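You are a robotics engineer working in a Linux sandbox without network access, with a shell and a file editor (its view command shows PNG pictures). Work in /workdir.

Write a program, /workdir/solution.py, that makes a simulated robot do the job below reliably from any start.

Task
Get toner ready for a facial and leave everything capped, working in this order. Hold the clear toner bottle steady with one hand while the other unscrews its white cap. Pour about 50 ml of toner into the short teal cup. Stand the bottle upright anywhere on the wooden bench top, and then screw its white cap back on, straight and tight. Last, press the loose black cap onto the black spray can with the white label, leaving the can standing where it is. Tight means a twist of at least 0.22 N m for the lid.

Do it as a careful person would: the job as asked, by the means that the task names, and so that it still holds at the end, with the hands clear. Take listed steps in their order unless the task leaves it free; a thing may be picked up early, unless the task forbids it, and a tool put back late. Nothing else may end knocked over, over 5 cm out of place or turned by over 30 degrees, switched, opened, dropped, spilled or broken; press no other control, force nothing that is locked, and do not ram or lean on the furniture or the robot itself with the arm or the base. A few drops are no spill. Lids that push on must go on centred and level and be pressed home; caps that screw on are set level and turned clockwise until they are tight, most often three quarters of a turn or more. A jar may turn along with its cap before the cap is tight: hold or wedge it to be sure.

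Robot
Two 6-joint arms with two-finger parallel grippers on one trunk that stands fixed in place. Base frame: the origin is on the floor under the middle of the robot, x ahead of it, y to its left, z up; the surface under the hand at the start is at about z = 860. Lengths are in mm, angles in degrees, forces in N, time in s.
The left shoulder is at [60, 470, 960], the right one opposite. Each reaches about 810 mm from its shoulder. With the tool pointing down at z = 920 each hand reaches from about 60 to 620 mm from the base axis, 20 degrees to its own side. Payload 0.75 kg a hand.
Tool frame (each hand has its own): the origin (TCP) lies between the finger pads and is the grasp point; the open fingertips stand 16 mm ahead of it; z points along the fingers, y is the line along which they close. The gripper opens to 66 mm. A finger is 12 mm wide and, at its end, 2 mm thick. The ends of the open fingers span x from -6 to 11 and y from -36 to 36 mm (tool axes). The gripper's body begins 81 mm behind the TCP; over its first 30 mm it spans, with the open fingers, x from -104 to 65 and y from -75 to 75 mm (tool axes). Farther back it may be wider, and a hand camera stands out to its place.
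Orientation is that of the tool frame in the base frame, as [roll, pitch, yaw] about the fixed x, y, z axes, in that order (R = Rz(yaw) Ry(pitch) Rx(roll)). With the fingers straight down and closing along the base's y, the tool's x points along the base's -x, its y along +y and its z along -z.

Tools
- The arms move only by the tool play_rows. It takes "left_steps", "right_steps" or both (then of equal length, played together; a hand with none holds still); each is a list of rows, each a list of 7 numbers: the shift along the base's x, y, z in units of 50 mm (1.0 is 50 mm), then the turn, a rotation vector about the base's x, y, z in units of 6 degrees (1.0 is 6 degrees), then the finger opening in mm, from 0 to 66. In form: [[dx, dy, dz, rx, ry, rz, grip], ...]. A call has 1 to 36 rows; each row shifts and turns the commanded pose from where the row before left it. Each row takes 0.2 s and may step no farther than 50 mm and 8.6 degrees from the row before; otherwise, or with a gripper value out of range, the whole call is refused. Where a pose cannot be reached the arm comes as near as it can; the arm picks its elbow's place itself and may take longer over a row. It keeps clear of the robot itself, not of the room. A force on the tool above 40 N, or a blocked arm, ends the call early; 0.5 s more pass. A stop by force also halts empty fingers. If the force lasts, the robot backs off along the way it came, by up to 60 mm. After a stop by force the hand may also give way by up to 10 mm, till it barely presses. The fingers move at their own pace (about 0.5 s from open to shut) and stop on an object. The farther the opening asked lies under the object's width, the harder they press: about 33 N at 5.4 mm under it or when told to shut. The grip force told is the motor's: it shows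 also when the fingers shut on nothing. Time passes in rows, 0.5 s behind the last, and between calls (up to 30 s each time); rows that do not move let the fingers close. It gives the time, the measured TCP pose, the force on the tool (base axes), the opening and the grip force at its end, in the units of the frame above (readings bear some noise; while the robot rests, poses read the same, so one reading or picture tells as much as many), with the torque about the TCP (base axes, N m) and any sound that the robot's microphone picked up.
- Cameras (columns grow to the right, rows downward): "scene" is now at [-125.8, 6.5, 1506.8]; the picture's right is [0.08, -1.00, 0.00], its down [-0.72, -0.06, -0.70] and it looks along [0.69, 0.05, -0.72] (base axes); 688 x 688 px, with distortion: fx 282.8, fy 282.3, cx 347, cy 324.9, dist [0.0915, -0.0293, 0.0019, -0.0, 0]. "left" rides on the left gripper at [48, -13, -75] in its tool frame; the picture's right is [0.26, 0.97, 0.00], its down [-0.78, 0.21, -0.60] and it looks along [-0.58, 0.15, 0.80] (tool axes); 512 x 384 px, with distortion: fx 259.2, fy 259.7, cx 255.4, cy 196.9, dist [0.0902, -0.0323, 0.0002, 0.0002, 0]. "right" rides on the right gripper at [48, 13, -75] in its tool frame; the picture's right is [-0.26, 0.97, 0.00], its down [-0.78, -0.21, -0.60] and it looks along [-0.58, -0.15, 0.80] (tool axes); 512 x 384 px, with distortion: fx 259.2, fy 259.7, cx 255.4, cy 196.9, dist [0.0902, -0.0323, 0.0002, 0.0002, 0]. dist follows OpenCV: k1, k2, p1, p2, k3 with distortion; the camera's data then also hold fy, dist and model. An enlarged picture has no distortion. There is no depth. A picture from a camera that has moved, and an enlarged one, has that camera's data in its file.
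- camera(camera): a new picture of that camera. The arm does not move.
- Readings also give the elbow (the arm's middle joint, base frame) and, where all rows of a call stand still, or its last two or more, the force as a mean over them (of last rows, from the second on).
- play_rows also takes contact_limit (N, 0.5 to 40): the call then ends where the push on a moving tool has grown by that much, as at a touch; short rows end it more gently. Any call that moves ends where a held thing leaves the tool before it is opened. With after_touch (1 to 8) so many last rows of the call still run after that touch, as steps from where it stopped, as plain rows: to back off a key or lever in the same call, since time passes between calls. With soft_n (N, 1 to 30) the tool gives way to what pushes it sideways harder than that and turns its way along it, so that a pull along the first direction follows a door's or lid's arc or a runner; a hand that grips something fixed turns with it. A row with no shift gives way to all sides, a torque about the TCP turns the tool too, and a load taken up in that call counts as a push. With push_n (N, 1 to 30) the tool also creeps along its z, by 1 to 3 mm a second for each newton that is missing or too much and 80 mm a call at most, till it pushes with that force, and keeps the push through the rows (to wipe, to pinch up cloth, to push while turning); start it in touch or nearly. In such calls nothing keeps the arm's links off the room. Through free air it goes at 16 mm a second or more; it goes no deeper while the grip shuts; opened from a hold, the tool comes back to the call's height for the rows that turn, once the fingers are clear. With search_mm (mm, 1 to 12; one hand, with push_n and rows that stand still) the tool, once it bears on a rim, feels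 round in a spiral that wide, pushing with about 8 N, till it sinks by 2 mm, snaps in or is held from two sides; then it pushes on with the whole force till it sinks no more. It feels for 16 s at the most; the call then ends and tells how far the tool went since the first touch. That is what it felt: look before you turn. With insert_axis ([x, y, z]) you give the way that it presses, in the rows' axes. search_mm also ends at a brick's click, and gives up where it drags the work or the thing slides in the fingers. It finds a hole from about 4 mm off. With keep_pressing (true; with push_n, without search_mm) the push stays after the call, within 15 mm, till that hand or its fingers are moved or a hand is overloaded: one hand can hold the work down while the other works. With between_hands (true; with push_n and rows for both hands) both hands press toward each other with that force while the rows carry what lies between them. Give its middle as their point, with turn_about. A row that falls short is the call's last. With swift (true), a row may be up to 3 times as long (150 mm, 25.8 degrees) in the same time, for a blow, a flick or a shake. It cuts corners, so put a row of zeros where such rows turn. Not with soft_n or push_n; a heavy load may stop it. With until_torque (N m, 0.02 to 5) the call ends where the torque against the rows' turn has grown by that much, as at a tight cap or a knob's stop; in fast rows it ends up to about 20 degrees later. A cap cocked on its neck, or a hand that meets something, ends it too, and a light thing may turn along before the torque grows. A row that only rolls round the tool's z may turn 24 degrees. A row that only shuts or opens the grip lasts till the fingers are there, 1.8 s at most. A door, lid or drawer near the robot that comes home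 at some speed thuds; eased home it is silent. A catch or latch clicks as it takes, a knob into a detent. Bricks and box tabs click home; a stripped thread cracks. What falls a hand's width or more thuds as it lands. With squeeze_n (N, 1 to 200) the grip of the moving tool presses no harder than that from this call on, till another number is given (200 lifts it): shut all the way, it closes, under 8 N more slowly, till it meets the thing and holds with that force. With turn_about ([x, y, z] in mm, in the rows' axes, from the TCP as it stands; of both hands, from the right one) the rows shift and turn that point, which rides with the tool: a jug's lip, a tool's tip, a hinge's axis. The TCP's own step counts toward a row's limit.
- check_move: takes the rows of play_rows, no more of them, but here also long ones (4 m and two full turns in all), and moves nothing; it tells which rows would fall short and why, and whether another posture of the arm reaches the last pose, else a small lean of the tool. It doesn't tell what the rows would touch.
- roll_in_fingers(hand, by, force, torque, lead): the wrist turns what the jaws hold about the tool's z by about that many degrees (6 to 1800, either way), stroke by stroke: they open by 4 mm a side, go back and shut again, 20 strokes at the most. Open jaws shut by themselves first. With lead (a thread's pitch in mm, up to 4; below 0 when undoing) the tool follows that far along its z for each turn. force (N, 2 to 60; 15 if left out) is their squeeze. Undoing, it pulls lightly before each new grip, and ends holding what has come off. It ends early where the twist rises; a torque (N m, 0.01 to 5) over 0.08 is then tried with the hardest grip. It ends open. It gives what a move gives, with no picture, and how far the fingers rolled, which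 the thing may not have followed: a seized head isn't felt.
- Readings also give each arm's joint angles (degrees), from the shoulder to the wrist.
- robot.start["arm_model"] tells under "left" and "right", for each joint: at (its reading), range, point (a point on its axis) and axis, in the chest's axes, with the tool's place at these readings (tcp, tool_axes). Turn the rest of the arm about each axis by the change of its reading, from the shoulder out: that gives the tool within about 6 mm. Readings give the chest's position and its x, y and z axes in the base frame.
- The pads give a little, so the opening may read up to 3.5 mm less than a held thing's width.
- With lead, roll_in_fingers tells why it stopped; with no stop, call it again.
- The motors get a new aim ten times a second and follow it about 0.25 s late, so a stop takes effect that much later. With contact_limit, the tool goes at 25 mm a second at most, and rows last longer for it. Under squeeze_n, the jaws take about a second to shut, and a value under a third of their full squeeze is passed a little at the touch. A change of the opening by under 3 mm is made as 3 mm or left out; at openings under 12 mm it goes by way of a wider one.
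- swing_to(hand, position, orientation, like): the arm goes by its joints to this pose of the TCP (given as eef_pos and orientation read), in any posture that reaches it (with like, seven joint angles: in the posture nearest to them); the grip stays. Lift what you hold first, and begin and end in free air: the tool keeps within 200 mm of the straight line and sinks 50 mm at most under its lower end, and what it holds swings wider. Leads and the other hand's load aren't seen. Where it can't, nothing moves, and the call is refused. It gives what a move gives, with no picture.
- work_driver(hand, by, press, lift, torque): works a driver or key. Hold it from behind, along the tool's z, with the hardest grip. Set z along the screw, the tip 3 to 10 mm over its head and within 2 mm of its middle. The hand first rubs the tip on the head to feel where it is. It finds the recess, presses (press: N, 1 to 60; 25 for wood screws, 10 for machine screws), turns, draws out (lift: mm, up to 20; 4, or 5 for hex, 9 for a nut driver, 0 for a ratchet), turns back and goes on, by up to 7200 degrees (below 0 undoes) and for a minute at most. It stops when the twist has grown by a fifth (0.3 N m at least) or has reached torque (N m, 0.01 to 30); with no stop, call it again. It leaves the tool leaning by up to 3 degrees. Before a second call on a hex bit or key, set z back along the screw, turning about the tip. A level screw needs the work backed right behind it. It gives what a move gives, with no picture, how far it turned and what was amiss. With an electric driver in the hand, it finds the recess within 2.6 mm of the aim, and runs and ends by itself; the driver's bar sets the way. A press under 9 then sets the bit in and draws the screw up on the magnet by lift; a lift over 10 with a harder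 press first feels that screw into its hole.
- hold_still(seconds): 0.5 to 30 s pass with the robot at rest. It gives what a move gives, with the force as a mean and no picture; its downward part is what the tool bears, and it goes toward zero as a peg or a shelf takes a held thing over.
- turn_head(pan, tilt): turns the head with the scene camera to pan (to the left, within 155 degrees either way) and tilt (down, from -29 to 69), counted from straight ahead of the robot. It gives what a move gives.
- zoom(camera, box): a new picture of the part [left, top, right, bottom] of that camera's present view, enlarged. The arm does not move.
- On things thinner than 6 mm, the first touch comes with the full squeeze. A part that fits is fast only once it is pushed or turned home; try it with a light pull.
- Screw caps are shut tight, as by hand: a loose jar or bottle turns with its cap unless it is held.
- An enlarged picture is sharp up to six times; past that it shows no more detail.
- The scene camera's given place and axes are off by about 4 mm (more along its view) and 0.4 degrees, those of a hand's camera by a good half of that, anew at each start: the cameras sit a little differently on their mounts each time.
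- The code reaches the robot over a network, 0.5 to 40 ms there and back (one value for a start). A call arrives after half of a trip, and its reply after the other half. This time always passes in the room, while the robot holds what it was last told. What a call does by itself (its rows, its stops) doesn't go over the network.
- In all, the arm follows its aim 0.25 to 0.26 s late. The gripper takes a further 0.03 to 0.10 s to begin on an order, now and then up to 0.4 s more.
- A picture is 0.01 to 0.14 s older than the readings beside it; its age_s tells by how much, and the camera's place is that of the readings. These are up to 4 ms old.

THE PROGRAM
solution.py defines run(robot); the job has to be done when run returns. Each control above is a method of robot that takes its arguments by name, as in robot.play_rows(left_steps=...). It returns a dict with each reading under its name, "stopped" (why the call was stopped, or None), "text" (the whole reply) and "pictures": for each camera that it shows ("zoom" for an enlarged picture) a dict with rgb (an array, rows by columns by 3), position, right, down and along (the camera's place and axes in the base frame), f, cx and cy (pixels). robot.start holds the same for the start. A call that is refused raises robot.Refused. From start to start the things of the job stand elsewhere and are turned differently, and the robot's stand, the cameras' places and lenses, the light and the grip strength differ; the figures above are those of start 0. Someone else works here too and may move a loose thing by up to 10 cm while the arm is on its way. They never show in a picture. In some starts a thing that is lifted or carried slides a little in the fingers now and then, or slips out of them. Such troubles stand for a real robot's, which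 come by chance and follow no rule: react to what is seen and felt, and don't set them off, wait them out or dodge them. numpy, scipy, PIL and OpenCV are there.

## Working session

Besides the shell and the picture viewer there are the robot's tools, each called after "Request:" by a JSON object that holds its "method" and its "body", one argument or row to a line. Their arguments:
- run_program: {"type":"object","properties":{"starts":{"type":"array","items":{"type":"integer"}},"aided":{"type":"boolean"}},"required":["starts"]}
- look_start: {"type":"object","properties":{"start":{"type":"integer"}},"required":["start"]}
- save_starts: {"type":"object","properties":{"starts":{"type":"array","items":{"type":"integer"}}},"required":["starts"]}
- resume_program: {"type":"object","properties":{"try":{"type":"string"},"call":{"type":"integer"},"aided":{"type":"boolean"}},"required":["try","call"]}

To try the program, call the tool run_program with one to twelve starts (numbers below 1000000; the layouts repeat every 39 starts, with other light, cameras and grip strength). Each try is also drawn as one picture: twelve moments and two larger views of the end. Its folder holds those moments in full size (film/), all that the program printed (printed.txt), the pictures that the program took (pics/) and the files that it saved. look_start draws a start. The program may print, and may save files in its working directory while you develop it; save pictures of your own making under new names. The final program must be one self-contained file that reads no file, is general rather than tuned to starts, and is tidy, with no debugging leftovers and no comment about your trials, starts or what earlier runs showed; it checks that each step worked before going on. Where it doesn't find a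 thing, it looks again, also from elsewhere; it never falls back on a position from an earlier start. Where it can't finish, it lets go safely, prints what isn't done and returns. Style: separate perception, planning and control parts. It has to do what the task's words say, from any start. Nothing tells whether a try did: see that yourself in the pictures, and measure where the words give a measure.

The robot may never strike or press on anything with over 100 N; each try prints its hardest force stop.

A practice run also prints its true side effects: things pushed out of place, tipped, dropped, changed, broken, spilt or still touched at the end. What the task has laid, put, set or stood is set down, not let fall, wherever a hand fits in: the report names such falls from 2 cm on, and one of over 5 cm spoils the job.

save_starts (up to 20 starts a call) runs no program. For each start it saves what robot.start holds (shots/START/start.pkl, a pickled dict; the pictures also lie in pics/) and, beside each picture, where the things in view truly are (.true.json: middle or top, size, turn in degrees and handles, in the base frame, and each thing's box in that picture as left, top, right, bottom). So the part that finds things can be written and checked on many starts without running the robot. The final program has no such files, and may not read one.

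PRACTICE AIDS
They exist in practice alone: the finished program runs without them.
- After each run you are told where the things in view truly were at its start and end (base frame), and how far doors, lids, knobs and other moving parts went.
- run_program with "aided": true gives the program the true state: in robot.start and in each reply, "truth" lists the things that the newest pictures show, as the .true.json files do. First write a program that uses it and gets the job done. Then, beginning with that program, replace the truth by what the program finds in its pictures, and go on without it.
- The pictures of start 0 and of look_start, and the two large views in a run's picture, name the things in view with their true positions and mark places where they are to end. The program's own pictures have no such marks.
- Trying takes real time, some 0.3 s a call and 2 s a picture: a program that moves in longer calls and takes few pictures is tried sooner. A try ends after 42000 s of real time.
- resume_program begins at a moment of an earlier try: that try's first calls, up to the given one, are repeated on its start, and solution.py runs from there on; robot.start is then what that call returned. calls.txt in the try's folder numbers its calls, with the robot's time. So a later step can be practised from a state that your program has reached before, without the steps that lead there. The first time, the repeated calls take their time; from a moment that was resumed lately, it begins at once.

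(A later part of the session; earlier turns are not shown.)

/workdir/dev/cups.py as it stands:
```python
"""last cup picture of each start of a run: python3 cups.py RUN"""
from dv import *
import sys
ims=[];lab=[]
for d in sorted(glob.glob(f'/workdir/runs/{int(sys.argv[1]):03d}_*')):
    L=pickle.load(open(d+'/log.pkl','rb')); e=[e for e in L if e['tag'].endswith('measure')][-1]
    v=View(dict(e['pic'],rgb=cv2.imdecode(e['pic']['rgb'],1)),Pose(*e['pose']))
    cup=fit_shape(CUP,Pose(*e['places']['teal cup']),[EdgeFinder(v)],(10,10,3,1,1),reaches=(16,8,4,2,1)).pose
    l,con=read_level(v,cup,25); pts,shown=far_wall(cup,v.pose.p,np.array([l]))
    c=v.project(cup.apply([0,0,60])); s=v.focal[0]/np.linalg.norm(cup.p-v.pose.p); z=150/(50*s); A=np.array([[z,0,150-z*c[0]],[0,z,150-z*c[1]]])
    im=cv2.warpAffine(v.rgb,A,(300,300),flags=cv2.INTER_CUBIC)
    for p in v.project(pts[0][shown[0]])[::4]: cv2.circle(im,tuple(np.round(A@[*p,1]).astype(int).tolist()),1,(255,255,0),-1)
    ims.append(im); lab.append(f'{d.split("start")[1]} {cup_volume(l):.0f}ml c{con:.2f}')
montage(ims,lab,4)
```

Request:
{"method": "run_program", "body": {
  "starts": [1014,1015,1016,1017,1018,1019,1021,1022,1023,1024,1025,1026]
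}}

```text
start 1014: the program ran to its end; ended at 662 s after 662 calls; force stops 0; side effects: none; picture: runs/044_start1014/film.png
truly, at the start (base frame, mm): toner bottle middle [351.0, 89.0, 929.0], turned -66.0 degrees; mixing cup middle [410.0, 291.0, 895.0], turned -123.0 degrees; care bench top top [660.0, 70.0, 860.0], turned -90.0 degrees; deodorant can middle [512.0, -11.0, 921.0], turned 147.0 degrees; lid middle [351.0, 89.0, 992.0], turned -66.0 degrees; deodorant can cap middle [380.0, -200.0, 884.0], turned -90.0 degrees; measuring jug middle [596.0, 123.0, 920.0], turned -80.0 degrees; rinsing beaker middle [610.0, -20.0, 910.0], turned -90.0 degrees; battery middle [650.0, 169.0, 885.0], turned -90.0 degrees; battery middle [650.0, 201.0, 885.0], turned -90.0 degrees; battery middle [650.0, 233.0, 885.0], turned -90.0 degrees; wax spatula middle [600.0, -165.0, 861.0], turned -94.0 degrees; battery middle [650.0, 265.0, 885.0], turned -90.0 degrees
truly, at the end (base frame, mm): toner bottle middle [328.0, -99.0, 929.0], turned -43.0 degrees; mixing cup middle [410.0, 291.0, 895.0], turned -123.0 degrees; deodorant can middle [512.0, -10.0, 921.0], turned 148.0 degrees; open tin of wood wax middle [540.0, 735.0, 871.0], turned -90.0 degrees
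truly, parts that move: battery tester bay spring contact slides from 0 (shut) to 3 (open) mm: -0 at the start, -0 to -0 on the way, -0 at the end; battery tester switch turns from -7 (shut) to 7 (open) degrees: -7 at the start, -7 to -7 on the way, -7 at the end; right bench top drawer slides from 0 (shut) to 343 (open) mm: 0 at the start, 0 to 0 on the way, 0 at the end; wax warmer dial turns from 0 (shut) to 180 (open) degrees: 0 at the start, 0 to 0 on the way, 0 at the end; brush washer button button slides from 0 (shut) to 3 (open) mm: -0 at the start, -0 to -0 on the way, -0 at the end; ultraviolet steriliser start button slides from 0 (shut) to 3 (open) mm: -0 at the start, -0 to -0 on the way, -0 at the end; battery charger switch turns from -7 (shut) to 7 (open) degrees: -7 at the start, -7 to -7 on the way, -7 at the end; left bench top drawer slides from 0 (shut) to 343 (open) mm: 0 at the start, 0 to 0 on the way, 0 at the end
recap: the white cap does not go onto the neck
Done: about 52 ml of toner are in the cup, and bottle and can are capped.

start 1015: the program ran to its end; ended at 485 s after 453 calls; force stops 0; side effects: none; picture: runs/044_start1015/film.png
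truly, at the start (base frame, mm): toner bottle middle [343.0, 37.0, 929.0], turned 26.0 degrees; mixing cup middle [534.0, 366.0, 895.0], turned 109.0 degrees; care bench top top [710.0, 120.0, 860.0], turned -90.0 degrees; deodorant can middle [491.0, -76.0, 921.0], turned -136.0 degrees; lid middle [343.0, 37.0, 992.0], turned 26.0 degrees; deodorant can cap middle [430.0, -150.0, 884.0], turned -90.0 degrees; measuring jug middle [646.0, 173.0, 920.0], turned -80.0 degrees
truly, at the end (base frame, mm): toner bottle middle [336.0, -86.0, 929.0], turned -12.0 degrees; mixing cup middle [534.0, 366.0, 895.0], turned 109.0 degrees; deodorant can middle [496.0, -77.0, 921.0], turned -136.0 degrees
truly, parts that move: battery tester bay spring contact slides from 0 (shut) to 3 (open) mm: -0 at the start, -0 to -0 on the way, -0 at the end; battery tester switch turns from -7 (shut) to 7 (open) degrees: -7 at the start, -7 to -7 on the way, -7 at the end; right bench top drawer slides from 0 (shut) to 343 (open) mm: 0 at the start, 0 to 0 on the way, 0 at the end; right bench second drawer slides from 0 (shut) to 343 (open) mm: 0 at the start, 0 to 0 on the way, 0 at the end; ultraviolet steriliser start button slides from 0 (shut) to 3 (open) mm: -0 at the start, -0 to -0 on the way, -0 at the end; left bench top drawer slides from 0 (shut) to 343 (open) mm: 0 at the start, 0 to 0 on the way, 0 at the end; battery charger switch turns from -7 (shut) to 7 (open) degrees: -7 at the start, -7 to -7 on the way, -7 at the end; wax warmer dial turns from 0 (shut) to 180 (open) degrees: 0 at the start, 0 to 0 on the way, 0 at the end
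uncap: the toner bottle has left the left hand
Done: about 52 ml of toner are in the cup, and bottle and can are capped.

start 1016: the program ran to its end; ended at 501 s after 487 calls; force stops 0; side effects: none; picture: runs/044_start1016/film.png
truly, at the start (base frame, mm): toner bottle middle [336.0, 114.0, 929.0], turned 137.0 degrees; mixing cup middle [401.0, 425.0, 895.0], turned 139.0 degrees; deodorant can middle [367.0, -35.0, 921.0], turned 56.0 degrees; lid middle [336.0, 114.0, 992.0], turned 137.0 degrees; deodorant can cap middle [380.0, -150.0, 884.0], turned -90.0 degrees; measuring jug middle [596.0, 173.0, 920.0], turned -80.0 degrees; rinsing beaker middle [610.0, 30.0, 910.0], turned -90.0 degrees; wax spatula middle [600.0, -115.0, 861.0], turned -94.0 degrees; battery middle [650.0, 219.0, 885.0], turned -90.0 degrees; battery middle [650.0, 251.0, 885.0], turned -90.0 degrees; battery middle [650.0, 283.0, 885.0], turned -90.0 degrees; battery middle [650.0, 315.0, 885.0], turned -90.0 degrees
truly, at the end (base frame, mm): toner bottle middle [286.0, -81.0, 929.0], turned 164.0 degrees; mixing cup middle [401.0, 425.0, 895.0], turned 139.0 degrees; deodorant can middle [370.0, -38.0, 921.0], turned 56.0 degrees; cleaning sponge middle [545.0, -680.0, 877.0]
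truly, parts that move: battery tester bay spring contact slides from 0 (shut) to 3 (open) mm: -0 at the start, -0 to -0 on the way, -0 at the end; battery tester switch turns from -7 (shut) to 7 (open) degrees: -7 at the start, -7 to -7 on the way, -7 at the end; electric toothbrush button slides from 0 (shut) to 3 (open) mm: -0 at the start, -0 to -0 on the way, -0 at the end; right bench top drawer slides from 0 (shut) to 343 (open) mm: 0 at the start, 0 to 0 on the way, 0 at the end; wax warmer dial turns from 0 (shut) to 180 (open) degrees: 0 at the start, 0 to 0 on the way, 0 at the end; right bench second drawer slides from 0 (shut) to 343 (open) mm: 0 at the start, 0 to 0 on the way, 0 at the end; left bench top drawer slides from 0 (shut) to 343 (open) mm: 0 at the start, 0 to 0 on the way, 0 at the end; ultraviolet steriliser start button slides from 0 (shut) to 3 (open) mm: -0 at the start, -0 to -0 on the way, -0 at the end
Done: about 50 ml of toner are in the cup, and bottle and can are capped.

start 1017: the program ran to its end; ended at 450 s after 426 calls; force stops 0; side effects: none; picture: runs/044_start1017/film.png
truly, at the start (base frame, mm): toner bottle middle [382.0, 18.0, 929.0], turned 23.0 degrees; mixing cup middle [545.0, 415.0, 895.0], turned -74.0 degrees; care bench top top [660.0, 120.0, 860.0], turned -90.0 degrees; deodorant can middle [456.0, -57.0, 921.0], turned 162.0 degrees; lid middle [382.0, 18.0, 992.0], turned 23.0 degrees; deodorant can cap middle [380.0, -150.0, 884.0], turned -90.0 degrees; measuring jug middle [596.0, 173.0, 920.0], turned -80.0 degrees; rinsing beaker middle [610.0, 30.0, 910.0], turned -90.0 degrees; battery middle [650.0, 219.0, 885.0], turned -90.0 degrees; wax spatula middle [600.0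, -115.0, 861.0], turned -94.0 degrees; battery middle [650.0, 251.0, 885.0], turned -90.0 degrees; battery middle [650.0, 283.0, 885.0], turned -90.0 degrees; battery middle [650.0, 315.0, 885.0], turned -90.0 degrees
truly, at the end (base frame, mm): toner bottle middle [310.0, -61.0, 929.0], turned 17.0 degrees; mixing cup middle [545.0, 415.0, 895.0], turned -74.0 degrees; deodorant can middle [456.0, -57.0, 921.0], turned 162.0 degrees; cleaning sponge middle [545.0, -680.0, 877.0]
truly, parts that move: battery tester bay spring contact slides from 0 (shut) to 3 (open) mm: -0 at the start, -0 to -0 on the way, -0 at the end; battery tester switch turns from -7 (shut) to 7 (open) degrees: -7 at the start, -7 to -7 on the way, -7 at the end; electric toothbrush button slides from 0 (shut) to 3 (open) mm: -0 at the start, -0 to -0 on the way, -0 at the end; right bench top drawer slides from 0 (shut) to 343 (open) mm: 0 at the start, 0 to 0 on the way, 0 at the end; wax warmer dial turns from 0 (shut) to 180 (open) degrees: 0 at the start, 0 to 0 on the way, 0 at the end; right bench second drawer slides from 0 (shut) to 343 (open) mm: 0 at the start, 0 to 0 on the way, 0 at the end; ultraviolet steriliser start button slides from 0 (shut) to 3 (open) mm: -0 at the start, -0 to -0 on the way, -0 at the end; battery charger left bay spring contact slides from 0 (shut) to 3 (open) mm: -0 at the start, -0 to -0 on the way, -0 at the end
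Done: about 50 ml of toner are in the cup, and bottle and can are capped.

start 1018: the program ran to its end; ended at 430 s after 415 calls; force stops 0; side effects: none; picture: runs/044_start1018/film.png
truly, at the start (base frame, mm): toner bottle middle [481.0, 150.0, 929.0], turned 31.0 degrees; mixing cup middle [444.0, 264.0, 895.0], turned 173.0 degrees; deodorant can middle [364.0, 12.0, 921.0], turned -154.0 degrees; lid middle [481.0, 150.0, 992.0], turned 31.0 degrees; measuring jug middle [596.0, 173.0, 920.0], turned -80.0 degrees; deodorant can cap middle [380.0, -150.0, 884.0], turned -90.0 degrees; cleaning sponge middle [545.0, -680.0, 877.0]; rinsing beaker middle [610.0, 30.0, 910.0], turned -90.0 degrees; face cloth middle [633.0, -442.0, 863.0], its own corners [[526.0, -345.0, 865.0], [534.0, -542.0, 863.0], [733.0, -535.0, 863.0], [725.0, -338.0, 864.0]], 100% lying open; battery middle [650.0, 219.0, 885.0], turned -90.0 degrees; right bench top drawer middle [438.0, -530.0, 736.0], slid to 0.0 (shut 0.0, open 343.0)
truly, at the end (base frame, mm): toner bottle middle [292.0, -155.0, 929.0], turned -29.0 degrees; mixing cup middle [444.0, 264.0, 895.0], turned 173.0 degrees; deodorant can middle [363.0, 12.0, 921.0], turned -153.0 degrees; cleaning sponge middle [545.0, -680.0, 877.0]; lid middle [292.0, -155.0, 993.0], turned -151.0 degrees
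truly, parts that move: right bench top drawer slides from 0 (shut) to 343 (open) mm: 0 at the start, 0 to 0 on the way, 0 at the end; battery tester bay spring contact slides from 0 (shut) to 3 (open) mm: -0 at the start, -0 to -0 on the way, -0 at the end; battery tester switch turns from -7 (shut) to 7 (open) degrees: -7 at the start, -7 to -7 on the way, -7 at the end; electric toothbrush button slides from 0 (shut) to 3 (open) mm: -0 at the start, -0 to -0 on the way, -0 at the end; wax warmer dial turns from 0 (shut) to 180 (open) degrees: 0 at the start, 0 to 0 on the way, 0 at the end; right bench second drawer slides from 0 (shut) to 343 (open) mm: 0 at the start, 0 to 0 on the way, 0 at the end; battery charger switch turns from -7 (shut) to 7 (open) degrees: -7 at the start, -7 to -7 on the way, -7 at the end; ultraviolet steriliser start button slides from 0 (shut) to 3 (open) mm: -0 at the start, -0 to -0 on the way, -0 at the end
Done: about 50 ml of toner are in the cup, and bottle and can are capped.

start 1019: the program ran to its end; ended at 478 s after 443 calls; force stops 0; side effects: none; picture: runs/044_start1019/film.png
truly, at the start (base frame, mm): toner bottle middle [446.0, 130.0, 929.0], turned 93.0 degrees; mixing cup middle [354.0, 326.0, 895.0], turned -41.0 degrees; deodorant can middle [436.0, 17.0, 921.0], turned -104.0 degrees; lid middle [446.0, 130.0, 992.0], turned 93.0 degrees; deodorant can cap middle [380.0, -150.0, 884.0], turned -90.0 degrees; rinsing beaker middle [610.0, 30.0, 910.0], turned -90.0 degrees; wax spatula middle [600.0, -115.0, 861.0], turned -94.0 degrees; measuring jug middle [596.0, 173.0, 920.0], turned -80.0 degrees; blush brush middle [639.0, -194.0, 874.0], turned -85.0 degrees
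truly, at the end (base frame, mm): toner bottle middle [291.0, -96.0, 929.0], turned 17.0 degrees; mixing cup middle [354.0, 326.0, 895.0], turned -41.0 degrees; deodorant can middle [439.0, 16.0, 921.0], turned -104.0 degrees; cleaning sponge middle [545.0, -680.0, 877.0]
truly, parts that move: battery tester bay spring contact slides from 0 (shut) to 3 (open) mm: -0 at the start, -0 to -0 on the way, -0 at the end; battery tester switch turns from -7 (shut) to 7 (open) degrees: -7 at the start, -7 to -7 on the way, -7 at the end; electric toothbrush head turns from 0 (shut) to 360 (open) degrees: -0 at the start, -0 to -0 on the way, -0 at the end; right bench top drawer slides from 0 (shut) to 343 (open) mm: 0 at the start, 0 to 0 on the way, 0 at the end; wax warmer dial turns from 0 (shut) to 180 (open) degrees: 0 at the start, 0 to 0 on the way, 0 at the end; right bench second drawer slides from 0 (shut) to 343 (open) mm: 0 at the start, 0 to 0 on the way, 0 at the end; left bench top drawer slides from 0 (shut) to 343 (open) mm: 0 at the start, 0 to 0 on the way, 0 at the end
Done: about 50 ml of toner are in the cup, and bottle and can are capped.

start 1021: the program ran to its end; ended at 461 s after 436 calls; force stops 0; side effects: none; picture: runs/044_start1021/film.png
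truly, at the start (base frame, mm): toner bottle middle [291.0, 43.0, 929.0], turned -124.0 degrees; mixing cup middle [402.0, 399.0, 895.0], turned 74.0 degrees; deodorant can middle [513.0, 18.0, 921.0], turned 13.0 degrees; lid middle [291.0, 43.0, 992.0], turned -124.0 degrees; deodorant can cap middle [380.0, -150.0, 884.0], turned -90.0 degrees; measuring jug middle [596.0, 173.0, 920.0], turned -80.0 degrees; rinsing beaker middle [610.0, 30.0, 910.0], turned -90.0 degrees; wax spatula middle [600.0, -115.0, 861.0], turned -94.0 degrees; battery middle [650.0, 219.0, 885.0], turned -90.0 degrees; battery middle [650.0, 251.0, 885.0], turned -90.0 degrees; battery middle [650.0, 283.0, 885.0], turned -90.0 degrees
truly, at the end (base frame, mm): toner bottle middle [309.0, -59.0, 929.0], turned -102.0 degrees; mixing cup middle [402.0, 399.0, 895.0], turned 74.0 degrees; deodorant can middle [512.0, 17.0, 921.0], turned 13.0 degrees; cleaning sponge middle [545.0, -680.0, 877.0]
truly, parts that move: battery tester bay spring contact slides from 0 (shut) to 3 (open) mm: -0 at the start, -0 to -0 on the way, -0 at the end; battery tester switch turns from -7 (shut) to 7 (open) degrees: -7 at the start, -7 to -7 on the way, -7 at the end; wax warmer dial turns from 0 (shut) to 180 (open) degrees: 0 at the start, 0 to 0 on the way, 0 at the end; electric toothbrush button slides from 0 (shut) to 3 (open) mm: -0 at the start, -0 to -0 on the way, -0 at the end; right bench top drawer slides from 0 (shut) to 343 (open) mm: 0 at the start, 0 to 0 on the way, 0 at the end; right bench second drawer slides from 0 (shut) to 343 (open) mm: 0 at the start, 0 to 0 on the way, 0 at the end; left bench top drawer slides from 0 (shut) to 343 (open) mm: 0 at the start, 0 to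 0 on the way, 0 at the end; ultraviolet steriliser start button slides from 0 (shut) to 3 (open) mm: -0 at the start, -0 to -0 on the way, -0 at the end
Done: about 50 ml of toner are in the cup, and bottle and can are capped.

start 1022: the program ran to its end; ended at 485 s after 472 calls; force stops 0; side effects: none; picture: runs/044_start1022/film.png
truly, at the start (base frame, mm): toner bottle middle [382.0, 11.0, 929.0], turned -147.0 degrees; mixing cup middle [545.0, 309.0, 895.0], turned 158.0 degrees; care bench top top [660.0, 70.0, 860.0], turned -90.0 degrees; deodorant can middle [307.0, -38.0, 921.0], turned 91.0 degrees; lid middle [382.0, 11.0, 992.0], turned -147.0 degrees; deodorant can cap middle [380.0, -200.0, 884.0], turned -90.0 degrees; measuring jug middle [596.0, 123.0, 920.0], turned -80.0 degrees; rinsing beaker middle [610.0, -20.0, 910.0], turned -90.0 degrees; wax spatula middle [600.0, -165.0, 861.0], turned -94.0 degrees
truly, at the end (base frame, mm): toner bottle middle [391.0, -100.0, 929.0], turned 162.0 degrees; mixing cup middle [545.0, 309.0, 895.0], turned 158.0 degrees; deodorant can middle [305.0, -40.0, 921.0], turned 91.0 degrees
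truly, parts that move: battery tester bay spring contact slides from 0 (shut) to 3 (open) mm: -0 at the start, -0 to -0 on the way, -0 at the end; battery tester switch turns from -7 (shut) to 7 (open) degrees: -7 at the start, -7 to -7 on the way, -7 at the end; right bench top drawer slides from 0 (shut) to 343 (open) mm: 0 at the start, 0 to 0 on the way, 0 at the end; wax warmer dial turns from 0 (shut) to 180 (open) degrees: 0 at the start, 0 to 0 on the way, 0 at the end; brush washer button button slides from 0 (shut) to 3 (open) mm: -0 at the start, -0 to -0 on the way, -0 at the end; ultraviolet steriliser start button slides from 0 (shut) to 3 (open) mm: -0 at the start, -0 to -0 on the way, -0 at the end; battery charger switch turns from -7 (shut) to 7 (open) degrees: -7 at the start, -7 to -7 on the way, -7 at the end; ultraviolet steriliser lid turns from 0 (shut) to 105 (open) degrees: -0 at the start, -0 to -0 on the way, -0 at the end
Done: about 51 ml of toner are in the cup, and bottle and can are capped.

start 1023: the program ran to its end; ended at 432 s after 388 calls; force stops 0; side effects: none; picture: runs/044_start1023/film.png
truly, at the start (base frame, mm): toner bottle middle [401.0, 0.0, 929.0], turned -28.0 degrees; mixing cup middle [604.0, 396.0, 895.0], turned -127.0 degrees; deodorant can middle [361.0, -169.0, 921.0], turned -41.0 degrees; lid middle [401.0, 0.0, 992.0], turned -28.0 degrees; deodorant can cap middle [430.0, -150.0, 884.0], turned -90.0 degrees; measuring jug middle [646.0, 173.0, 920.0], turned -80.0 degrees; rinsing beaker middle [660.0, 30.0, 910.0], turned -90.0 degrees
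truly, at the end (base frame, mm): toner bottle middle [342.0, -58.0, 929.0], turned -53.0 degrees; mixing cup middle [604.0, 396.0, 895.0], turned -127.0 degrees; deodorant can middle [362.0, -169.0, 921.0], turned -41.0 degrees
truly, parts that move: battery tester bay spring contact slides from 0 (shut) to 3 (open) mm: -0 at the start, -0 to -0 on the way, -0 at the end; battery tester switch turns from -7 (shut) to 7 (open) degrees: -7 at the start, -7 to -7 on the way, -7 at the end; right bench top drawer slides from 0 (shut) to 343 (open) mm: 0 at the start, 0 to 0 on the way, 0 at the end; wax warmer dial turns from 0 (shut) to 180 (open) degrees: 0 at the start, 0 to 0 on the way, 0 at the end; right bench second drawer slides from 0 (shut) to 343 (open) mm: 0 at the start, 0 to 0 on the way, 0 at the end; ultraviolet steriliser start button slides from 0 (shut) to 3 (open) mm: -0 at the start, -0 to -0 on the way, -0 at the end; battery charger switch turns from -7 (shut) to 7 (open) degrees: -7 at the start, -7 to -7 on the way, -7 at the end; left bench top drawer slides from 0 (shut) to 343 (open) mm: 0 at the start, 0 to 0 on the way, 0 at the end
Done: about 47 ml of toner are in the cup, and bottle and can are capped.

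start 1024: the program ran to its end; ended at 454 s after 440 calls; force stops 0; side effects: none; picture: runs/044_start1024/film.png
truly, at the start (base frame, mm): toner bottle middle [330.0, 107.0, 929.0], turned 85.0 degrees; mixing cup middle [435.0, 252.0, 895.0], turned -119.0 degrees; deodorant can middle [350.0, 35.0, 921.0], turned -15.0 degrees; lid middle [330.0, 107.0, 992.0], turned 85.0 degrees; measuring jug middle [596.0, 173.0, 920.0], turned -80.0 degrees; rinsing beaker middle [610.0, 30.0, 910.0], turned -90.0 degrees; deodorant can cap middle [380.0, -150.0, 884.0], turned -90.0 degrees; cleaning sponge middle [545.0, -680.0, 877.0]; battery middle [650.0, 219.0, 885.0], turned -90.0 degrees; battery middle [650.0, 283.0, 885.0], turned -90.0 degrees; face cloth middle [633.0, -442.0, 863.0], its own corners [[526.0, -345.0, 865.0], [534.0, -542.0, 863.0], [733.0, -535.0, 863.0], [725.0, -338.0, 864.0]], 100% lying open; right bench top drawer middle [438.0, -530.0, 736.0], slid to 0.0 (shut 0.0, open 343.0)
truly, at the end (base frame, mm): toner bottle middle [293.0, -135.0, 929.0], turned 88.0 degrees; mixing cup middle [435.0, 252.0, 895.0], turned -119.0 degrees; deodorant can middle [351.0, 36.0, 921.0], turned -15.0 degrees; cleaning sponge middle [545.0, -680.0, 877.0]
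truly, parts that move: right bench top drawer slides from 0 (shut) to 343 (open) mm: 0 at the start, 0 to 0 on the way, 0 at the end; battery tester bay spring contact slides from 0 (shut) to 3 (open) mm: -0 at the start, -0 to -0 on the way, -0 at the end; battery tester switch turns from -7 (shut) to 7 (open) degrees: -7 at the start, -7 to -7 on the way, -7 at the end; electric toothbrush button slides from 0 (shut) to 3 (open) mm: -0 at the start, -0 to -0 on the way, -0 at the end; wax warmer dial turns from 0 (shut) to 180 (open) degrees: 0 at the start, 0 to 0 on the way, 0 at the end; right bench second drawer slides from 0 (shut) to 343 (open) mm: 0 at the start, 0 to 0 on the way, 0 at the end; battery charger switch turns from -7 (shut) to 7 (open) degrees: -7 at the start, -7 to -7 on the way, -7 at the end
Done: about 53 ml of toner are in the cup, and bottle and can are capped.

start 1025: the program ran to its end; ended at 473 s after 441 calls; force stops 0; side effects: none; picture: runs/044_start1025/film.png
truly, at the start (base frame, mm): toner bottle middle [348.0, 251.0, 929.0], turned -14.0 degrees; mixing cup middle [500.0, 383.0, 895.0], turned -10.0 degrees; deodorant can middle [476.0, 61.0, 921.0], turned 34.0 degrees; lid middle [348.0, 251.0, 992.0], turned -14.0 degrees; measuring jug middle [596.0, 223.0, 920.0], turned -80.0 degrees; cleaning sponge middle [545.0, -630.0, 877.0]; battery middle [650.0, 301.0, 885.0], turned -90.0 degrees; battery middle [650.0, 269.0, 885.0], turned -90.0 degrees; battery middle [650.0, 333.0, 885.0], turned -90.0 degrees; battery middle [650.0, 365.0, 885.0], turned -90.0 degrees; rinsing beaker middle [610.0, 80.0, 910.0], turned -90.0 degrees; right bench top drawer middle [438.0, -480.0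, 736.0], slid to 0.0 (shut 0.0, open 343.0)
truly, at the end (base frame, mm): toner bottle middle [287.0, -60.0, 929.0], turned -15.0 degrees; mixing cup middle [500.0, 383.0, 895.0], turned -10.0 degrees; deodorant can middle [475.0, 61.0, 921.0], turned 33.0 degrees; cleaning sponge middle [545.0, -630.0, 877.0]
truly, parts that move: right bench top drawer slides from 0 (shut) to 343 (open) mm: 0 at the start, 0 to 0 on the way, 0 at the end; battery tester switch turns from -7 (shut) to 7 (open) degrees: -7 at the start, -7 to -7 on the way, -7 at the end; battery tester bay spring contact slides from 0 (shut) to 3 (open) mm: -0 at the start, -0 to -0 on the way, -0 at the end; wax warmer dial turns from 0 (shut) to 180 (open) degrees: 0 at the start, 0 to 0 on the way, 0 at the end; electric toothbrush button slides from 0 (shut) to 3 (open) mm: -0 at the start, -0 to -0 on the way, -0 at the end; right bench second drawer slides from 0 (shut) to 343 (open) mm: 0 at the start, 0 to 0 on the way, 0 at the end; ultraviolet steriliser start button slides from 0 (shut) to 3 (open) mm: -0 at the start, -0 to -0 on the way, -0 at the end; battery charger switch turns from -7 (shut) to 7 (open) degrees: -7 at the start, -7 to -7 on the way, -7 at the end
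Done: about 50 ml of toner are in the cup, and bottle and can are capped.

start 1026: the program ran to its end; ended at 574 s after 539 calls; force stops 0; side effects: none; picture: runs/044_start1026/film.png
truly, at the start (base frame, mm): toner bottle middle [324.0, 124.0, 929.0], turned -160.0 degrees; mixing cup middle [351.0, 451.0, 895.0], turned 158.0 degrees; care bench top top [660.0, 220.0, 860.0], turned -90.0 degrees; deodorant can middle [432.0, 161.0, 921.0], turned 161.0 degrees; lid middle [324.0, 124.0, 992.0], turned -160.0 degrees; measuring jug middle [596.0, 273.0, 920.0], turned -80.0 degrees; cleaning sponge middle [545.0, -580.0, 877.0]; rinsing beaker middle [610.0, 130.0, 910.0], turned -90.0 degrees; deodorant can cap middle [380.0, -50.0, 884.0], turned -90.0 degrees; battery middle [650.0, 319.0, 885.0], turned -90.0 degrees; battery middle [650.0, 351.0, 885.0], turned -90.0 degrees; battery middle [650.0, 383.0, 885.0], turned -90.0 degrees; right bench top drawer middle [438.0, -430.0, 736.0], slid to 0.0 (shut 0.0, open 343.0); battery middle [650.0, 415.0, 885.0], turned -90.0 degrees
truly, at the end (base frame, mm): toner bottle middle [290.0, -199.0, 929.0], turned -166.0 degrees; mixing cup middle [351.0, 451.0, 895.0], turned 158.0 degrees; care bench top top [660.0, 220.0, 860.0], turned -90.0 degrees; deodorant can middle [434.0, 161.0, 921.0], turned 161.0 degrees; lid middle [290.0, -199.0, 993.0], turned -86.0 degrees; cleaning sponge middle [545.0, -580.0, 877.0]
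truly, parts that move: right bench top drawer slides from 0 (shut) to 343 (open) mm: 0 at the start, 0 to 0 on the way, 0 at the end; battery tester switch turns from -7 (shut) to 7 (open) degrees: -7 at the start, -7 to -7 on the way, -7 at the end; battery tester bay spring contact slides from 0 (shut) to 3 (open) mm: -0 at the start, -0 to -0 on the way, -0 at the end; wax warmer dial turns from 0 (shut) to 180 (open) degrees: 0 at the start, 0 to 0 on the way, 0 at the end; brush washer button button slides from 0 (shut) to 3 (open) mm: -0 at the start, -0 to -0 on the way, -0 at the end; right bench second drawer slides from 0 (shut) to 343 (open) mm: 0 at the start, 0 to 0 on the way, 0 at the end; left bench top drawer slides from 0 (shut) to 343 (open) mm: 0 at the start, 0 to 0 on the way, 0 at the end
uncap: the right arm stopped: stopped in row 9 (right hand): the held thing left the tool; the commanded pose is now the measured one
Done: about 51 ml of toner are in the cup, and bottle and can are capped.
```

```bash
cd /workdir/dev; ls; ls src; wc -l src/*.py; python3 sm.py 44 | cut -c1-220 | head -80
```

```text
aimlib.py
b.txt
b0.txt
b1.txt
bm.py
bm2.py
cam.py
cups.py
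dv.py
e0.py
e1.py
e10.py
e11.py
e12.py
e13.py
e14.py
e15.py
e16.py
e17.py
e18.py
e19.py
e2.py
e20.py
e21.py
e22.py
e23.py
e24.py
e25.py
e3.py
e4.py
e5.py
e6.py
e7.py
e8.py
e9.py
ed.py
finglib.py
first_full_solution.py
hull.npy
lg.py
lib0.py
lv.py
m0.png
m12.png
m24.png
m36.png
meas.pkl
mk.sh
mont.py
mv.py
pourlib.py
r26.sh
reg.py
res0.pkl
res1.pkl
sm.py
src
src_old1
src_run030
src_run034
src_run041
src_run042
src_run044
st_cal0.pkl
st_can0.pkl
st_half0.pkl
st_held0.pkl
st_off0.pkl
st_oncap0.pkl
st_over0.pkl
st_tilt0.pkl
sv.py
t1.py
t10.py
t11.py
t12.py
t13.py
t14.py
t15.py
t16.py
t17.py
t18.py
t19.py
t2.py
t20.py
t21.py
t22.py
t23.py
t24.py
t25.py
t26.py
t27.py
t28.py
t29.py
t3.py
t30.py
t31.py
t32.py
t33.py
t34.py
t35.py
t36.py
t37.py
t38.py
t39.py
t4.py
t40.py
t41.py
t42.py
t43.py
t44.py
t45.py
t46.py
t47.py
t48.py
t49.py
t5.py
t50.py
t51.py
t52.py
t53.py
t54.py
t55.py
t56.py
t57.py
t58.py
t59.py
t6.py
t60.py
t61.py
t62.py
t63.py
t64.py
t7.py
t8.py
t9.py
ties0.pkl
truth.py
unused.py
unw0.pkl
unw1.pkl
v.png
v1.png
a_geom.py
b_bench.py
c_shapes.py
d_find.py
d_world.py
e_plan.py
f_rig.py
g_hands.py
h_job.py
z_dbg.py
   296 src/a_geom.py
   202 src/b_bench.py
   201 src/c_shapes.py
   124 src/d_find.py
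   194 src/d_world.py
   424 src/e_plan.py
   179 src/f_rig.py
   215 src/g_hands.py
   322 src/h_job.py
    85 src/z_dbg.py
  2242 total
1014 ml 51.74 tilt (84, 88) seat 136 136 136 136 136 138 138 138 138 138 138 138 138 138 138 137 136 136 136 136 139 139 139 139 139 137 137 137 137 137 138 138 138 138 138 137 137 137 137 137 138 138 138 138 138 136 136
       EXC seat_lid Trouble('the white cap does not go onto the neck')
1015 ml 52.0 tilt (84, 89) seat 139 139 139 139 139 136 136 136 136 136 128 128 128 126 126 126 tw 0.33 0.37 0.42 strokes 1 finds 0 snap 1 lid ? cap ? end 453 485.0 
       EXC set_down Trouble('the toner bottle has left the left hand')
1016 ml 50.42 tilt (86, 90) seat 137 137 137 137 137 138 138 137 137 137 130 130 130 126 126 126 tw 0.34 0.43 0.43 strokes 1 finds 0 snap 1 lid ? cap ? end 487 501.1 
1017 ml 49.89 tilt (85, 87) seat 131 131 131 125 125 125 tw 0.33 0.36 0.46 strokes 1 finds 0 snap 1 lid ? cap ? end 426 449.6 
1018 ml 50.15 tilt (88, 93) seat 132 132 132 126 126 126 tw 0.33 0.46 0.48 strokes 1 finds 0 snap 1 lid ? cap ? end 415 430.2 
1019 ml 50.42 tilt (85, 89) seat 137 137 137 137 137 131 131 131 126 126 126 tw 0.34 0.38 0.43 strokes 1 finds 0 snap 1 lid ? cap ? end 443 477.6 
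1021 ml 49.63 tilt (86, 92) seat 133 133 133 125 125 125 tw 0.31 0.36 0.40 strokes 1 finds 0 snap 1 lid ? cap ? end 436 460.7 
1022 ml 50.94 tilt (86, 91) seat 137 135 135 135 135 140 140 140 140 140 135 132 132 126 126 126 tw 0.29 0.34 0.40 strokes 1 finds 0 snap 1 lid ? cap ? end 472 484.7 
1023 ml 47.01 tilt (89, 90) seat 129 129 129 126 126 126 tw 0.27 0.37 0.42 strokes 1 finds 0 snap 1 lid ? cap ? end 388 432.2 
1024 ml 52.53 tilt (87, 91) seat 132 132 132 126 126 126 tw 0.32 0.40 0.50 strokes 1 finds 0 snap 1 lid ? cap ? end 440 453.6 
1025 ml 49.63 tilt (89, 93) seat 137 137 137 137 137 134 134 134 126 126 126 tw 0.25 0.34 0.41 strokes 1 finds 0 snap 1 lid ? cap ? end 441 472.8 
1026 ml 51.47 tilt (84, 89) seat 131 131 131 125 125 125 tw 0.28 0.39 0.37 strokes 1 finds 4 snap 1 lid ? cap ? end 539 574.1 
       ! 159 play_rows row 9 (right hand): the held thing left the tool
```

```bash
cd /workdir/dev; python3 cups.py 44 2>&1 | tail -15; ls /workdir; ls /workdir/runs | tail -5
```

```text
dev
pics
runs
shots
solution.py
start0
044_start1022
044_start1023
044_start1024
044_start1025
044_start1026
```

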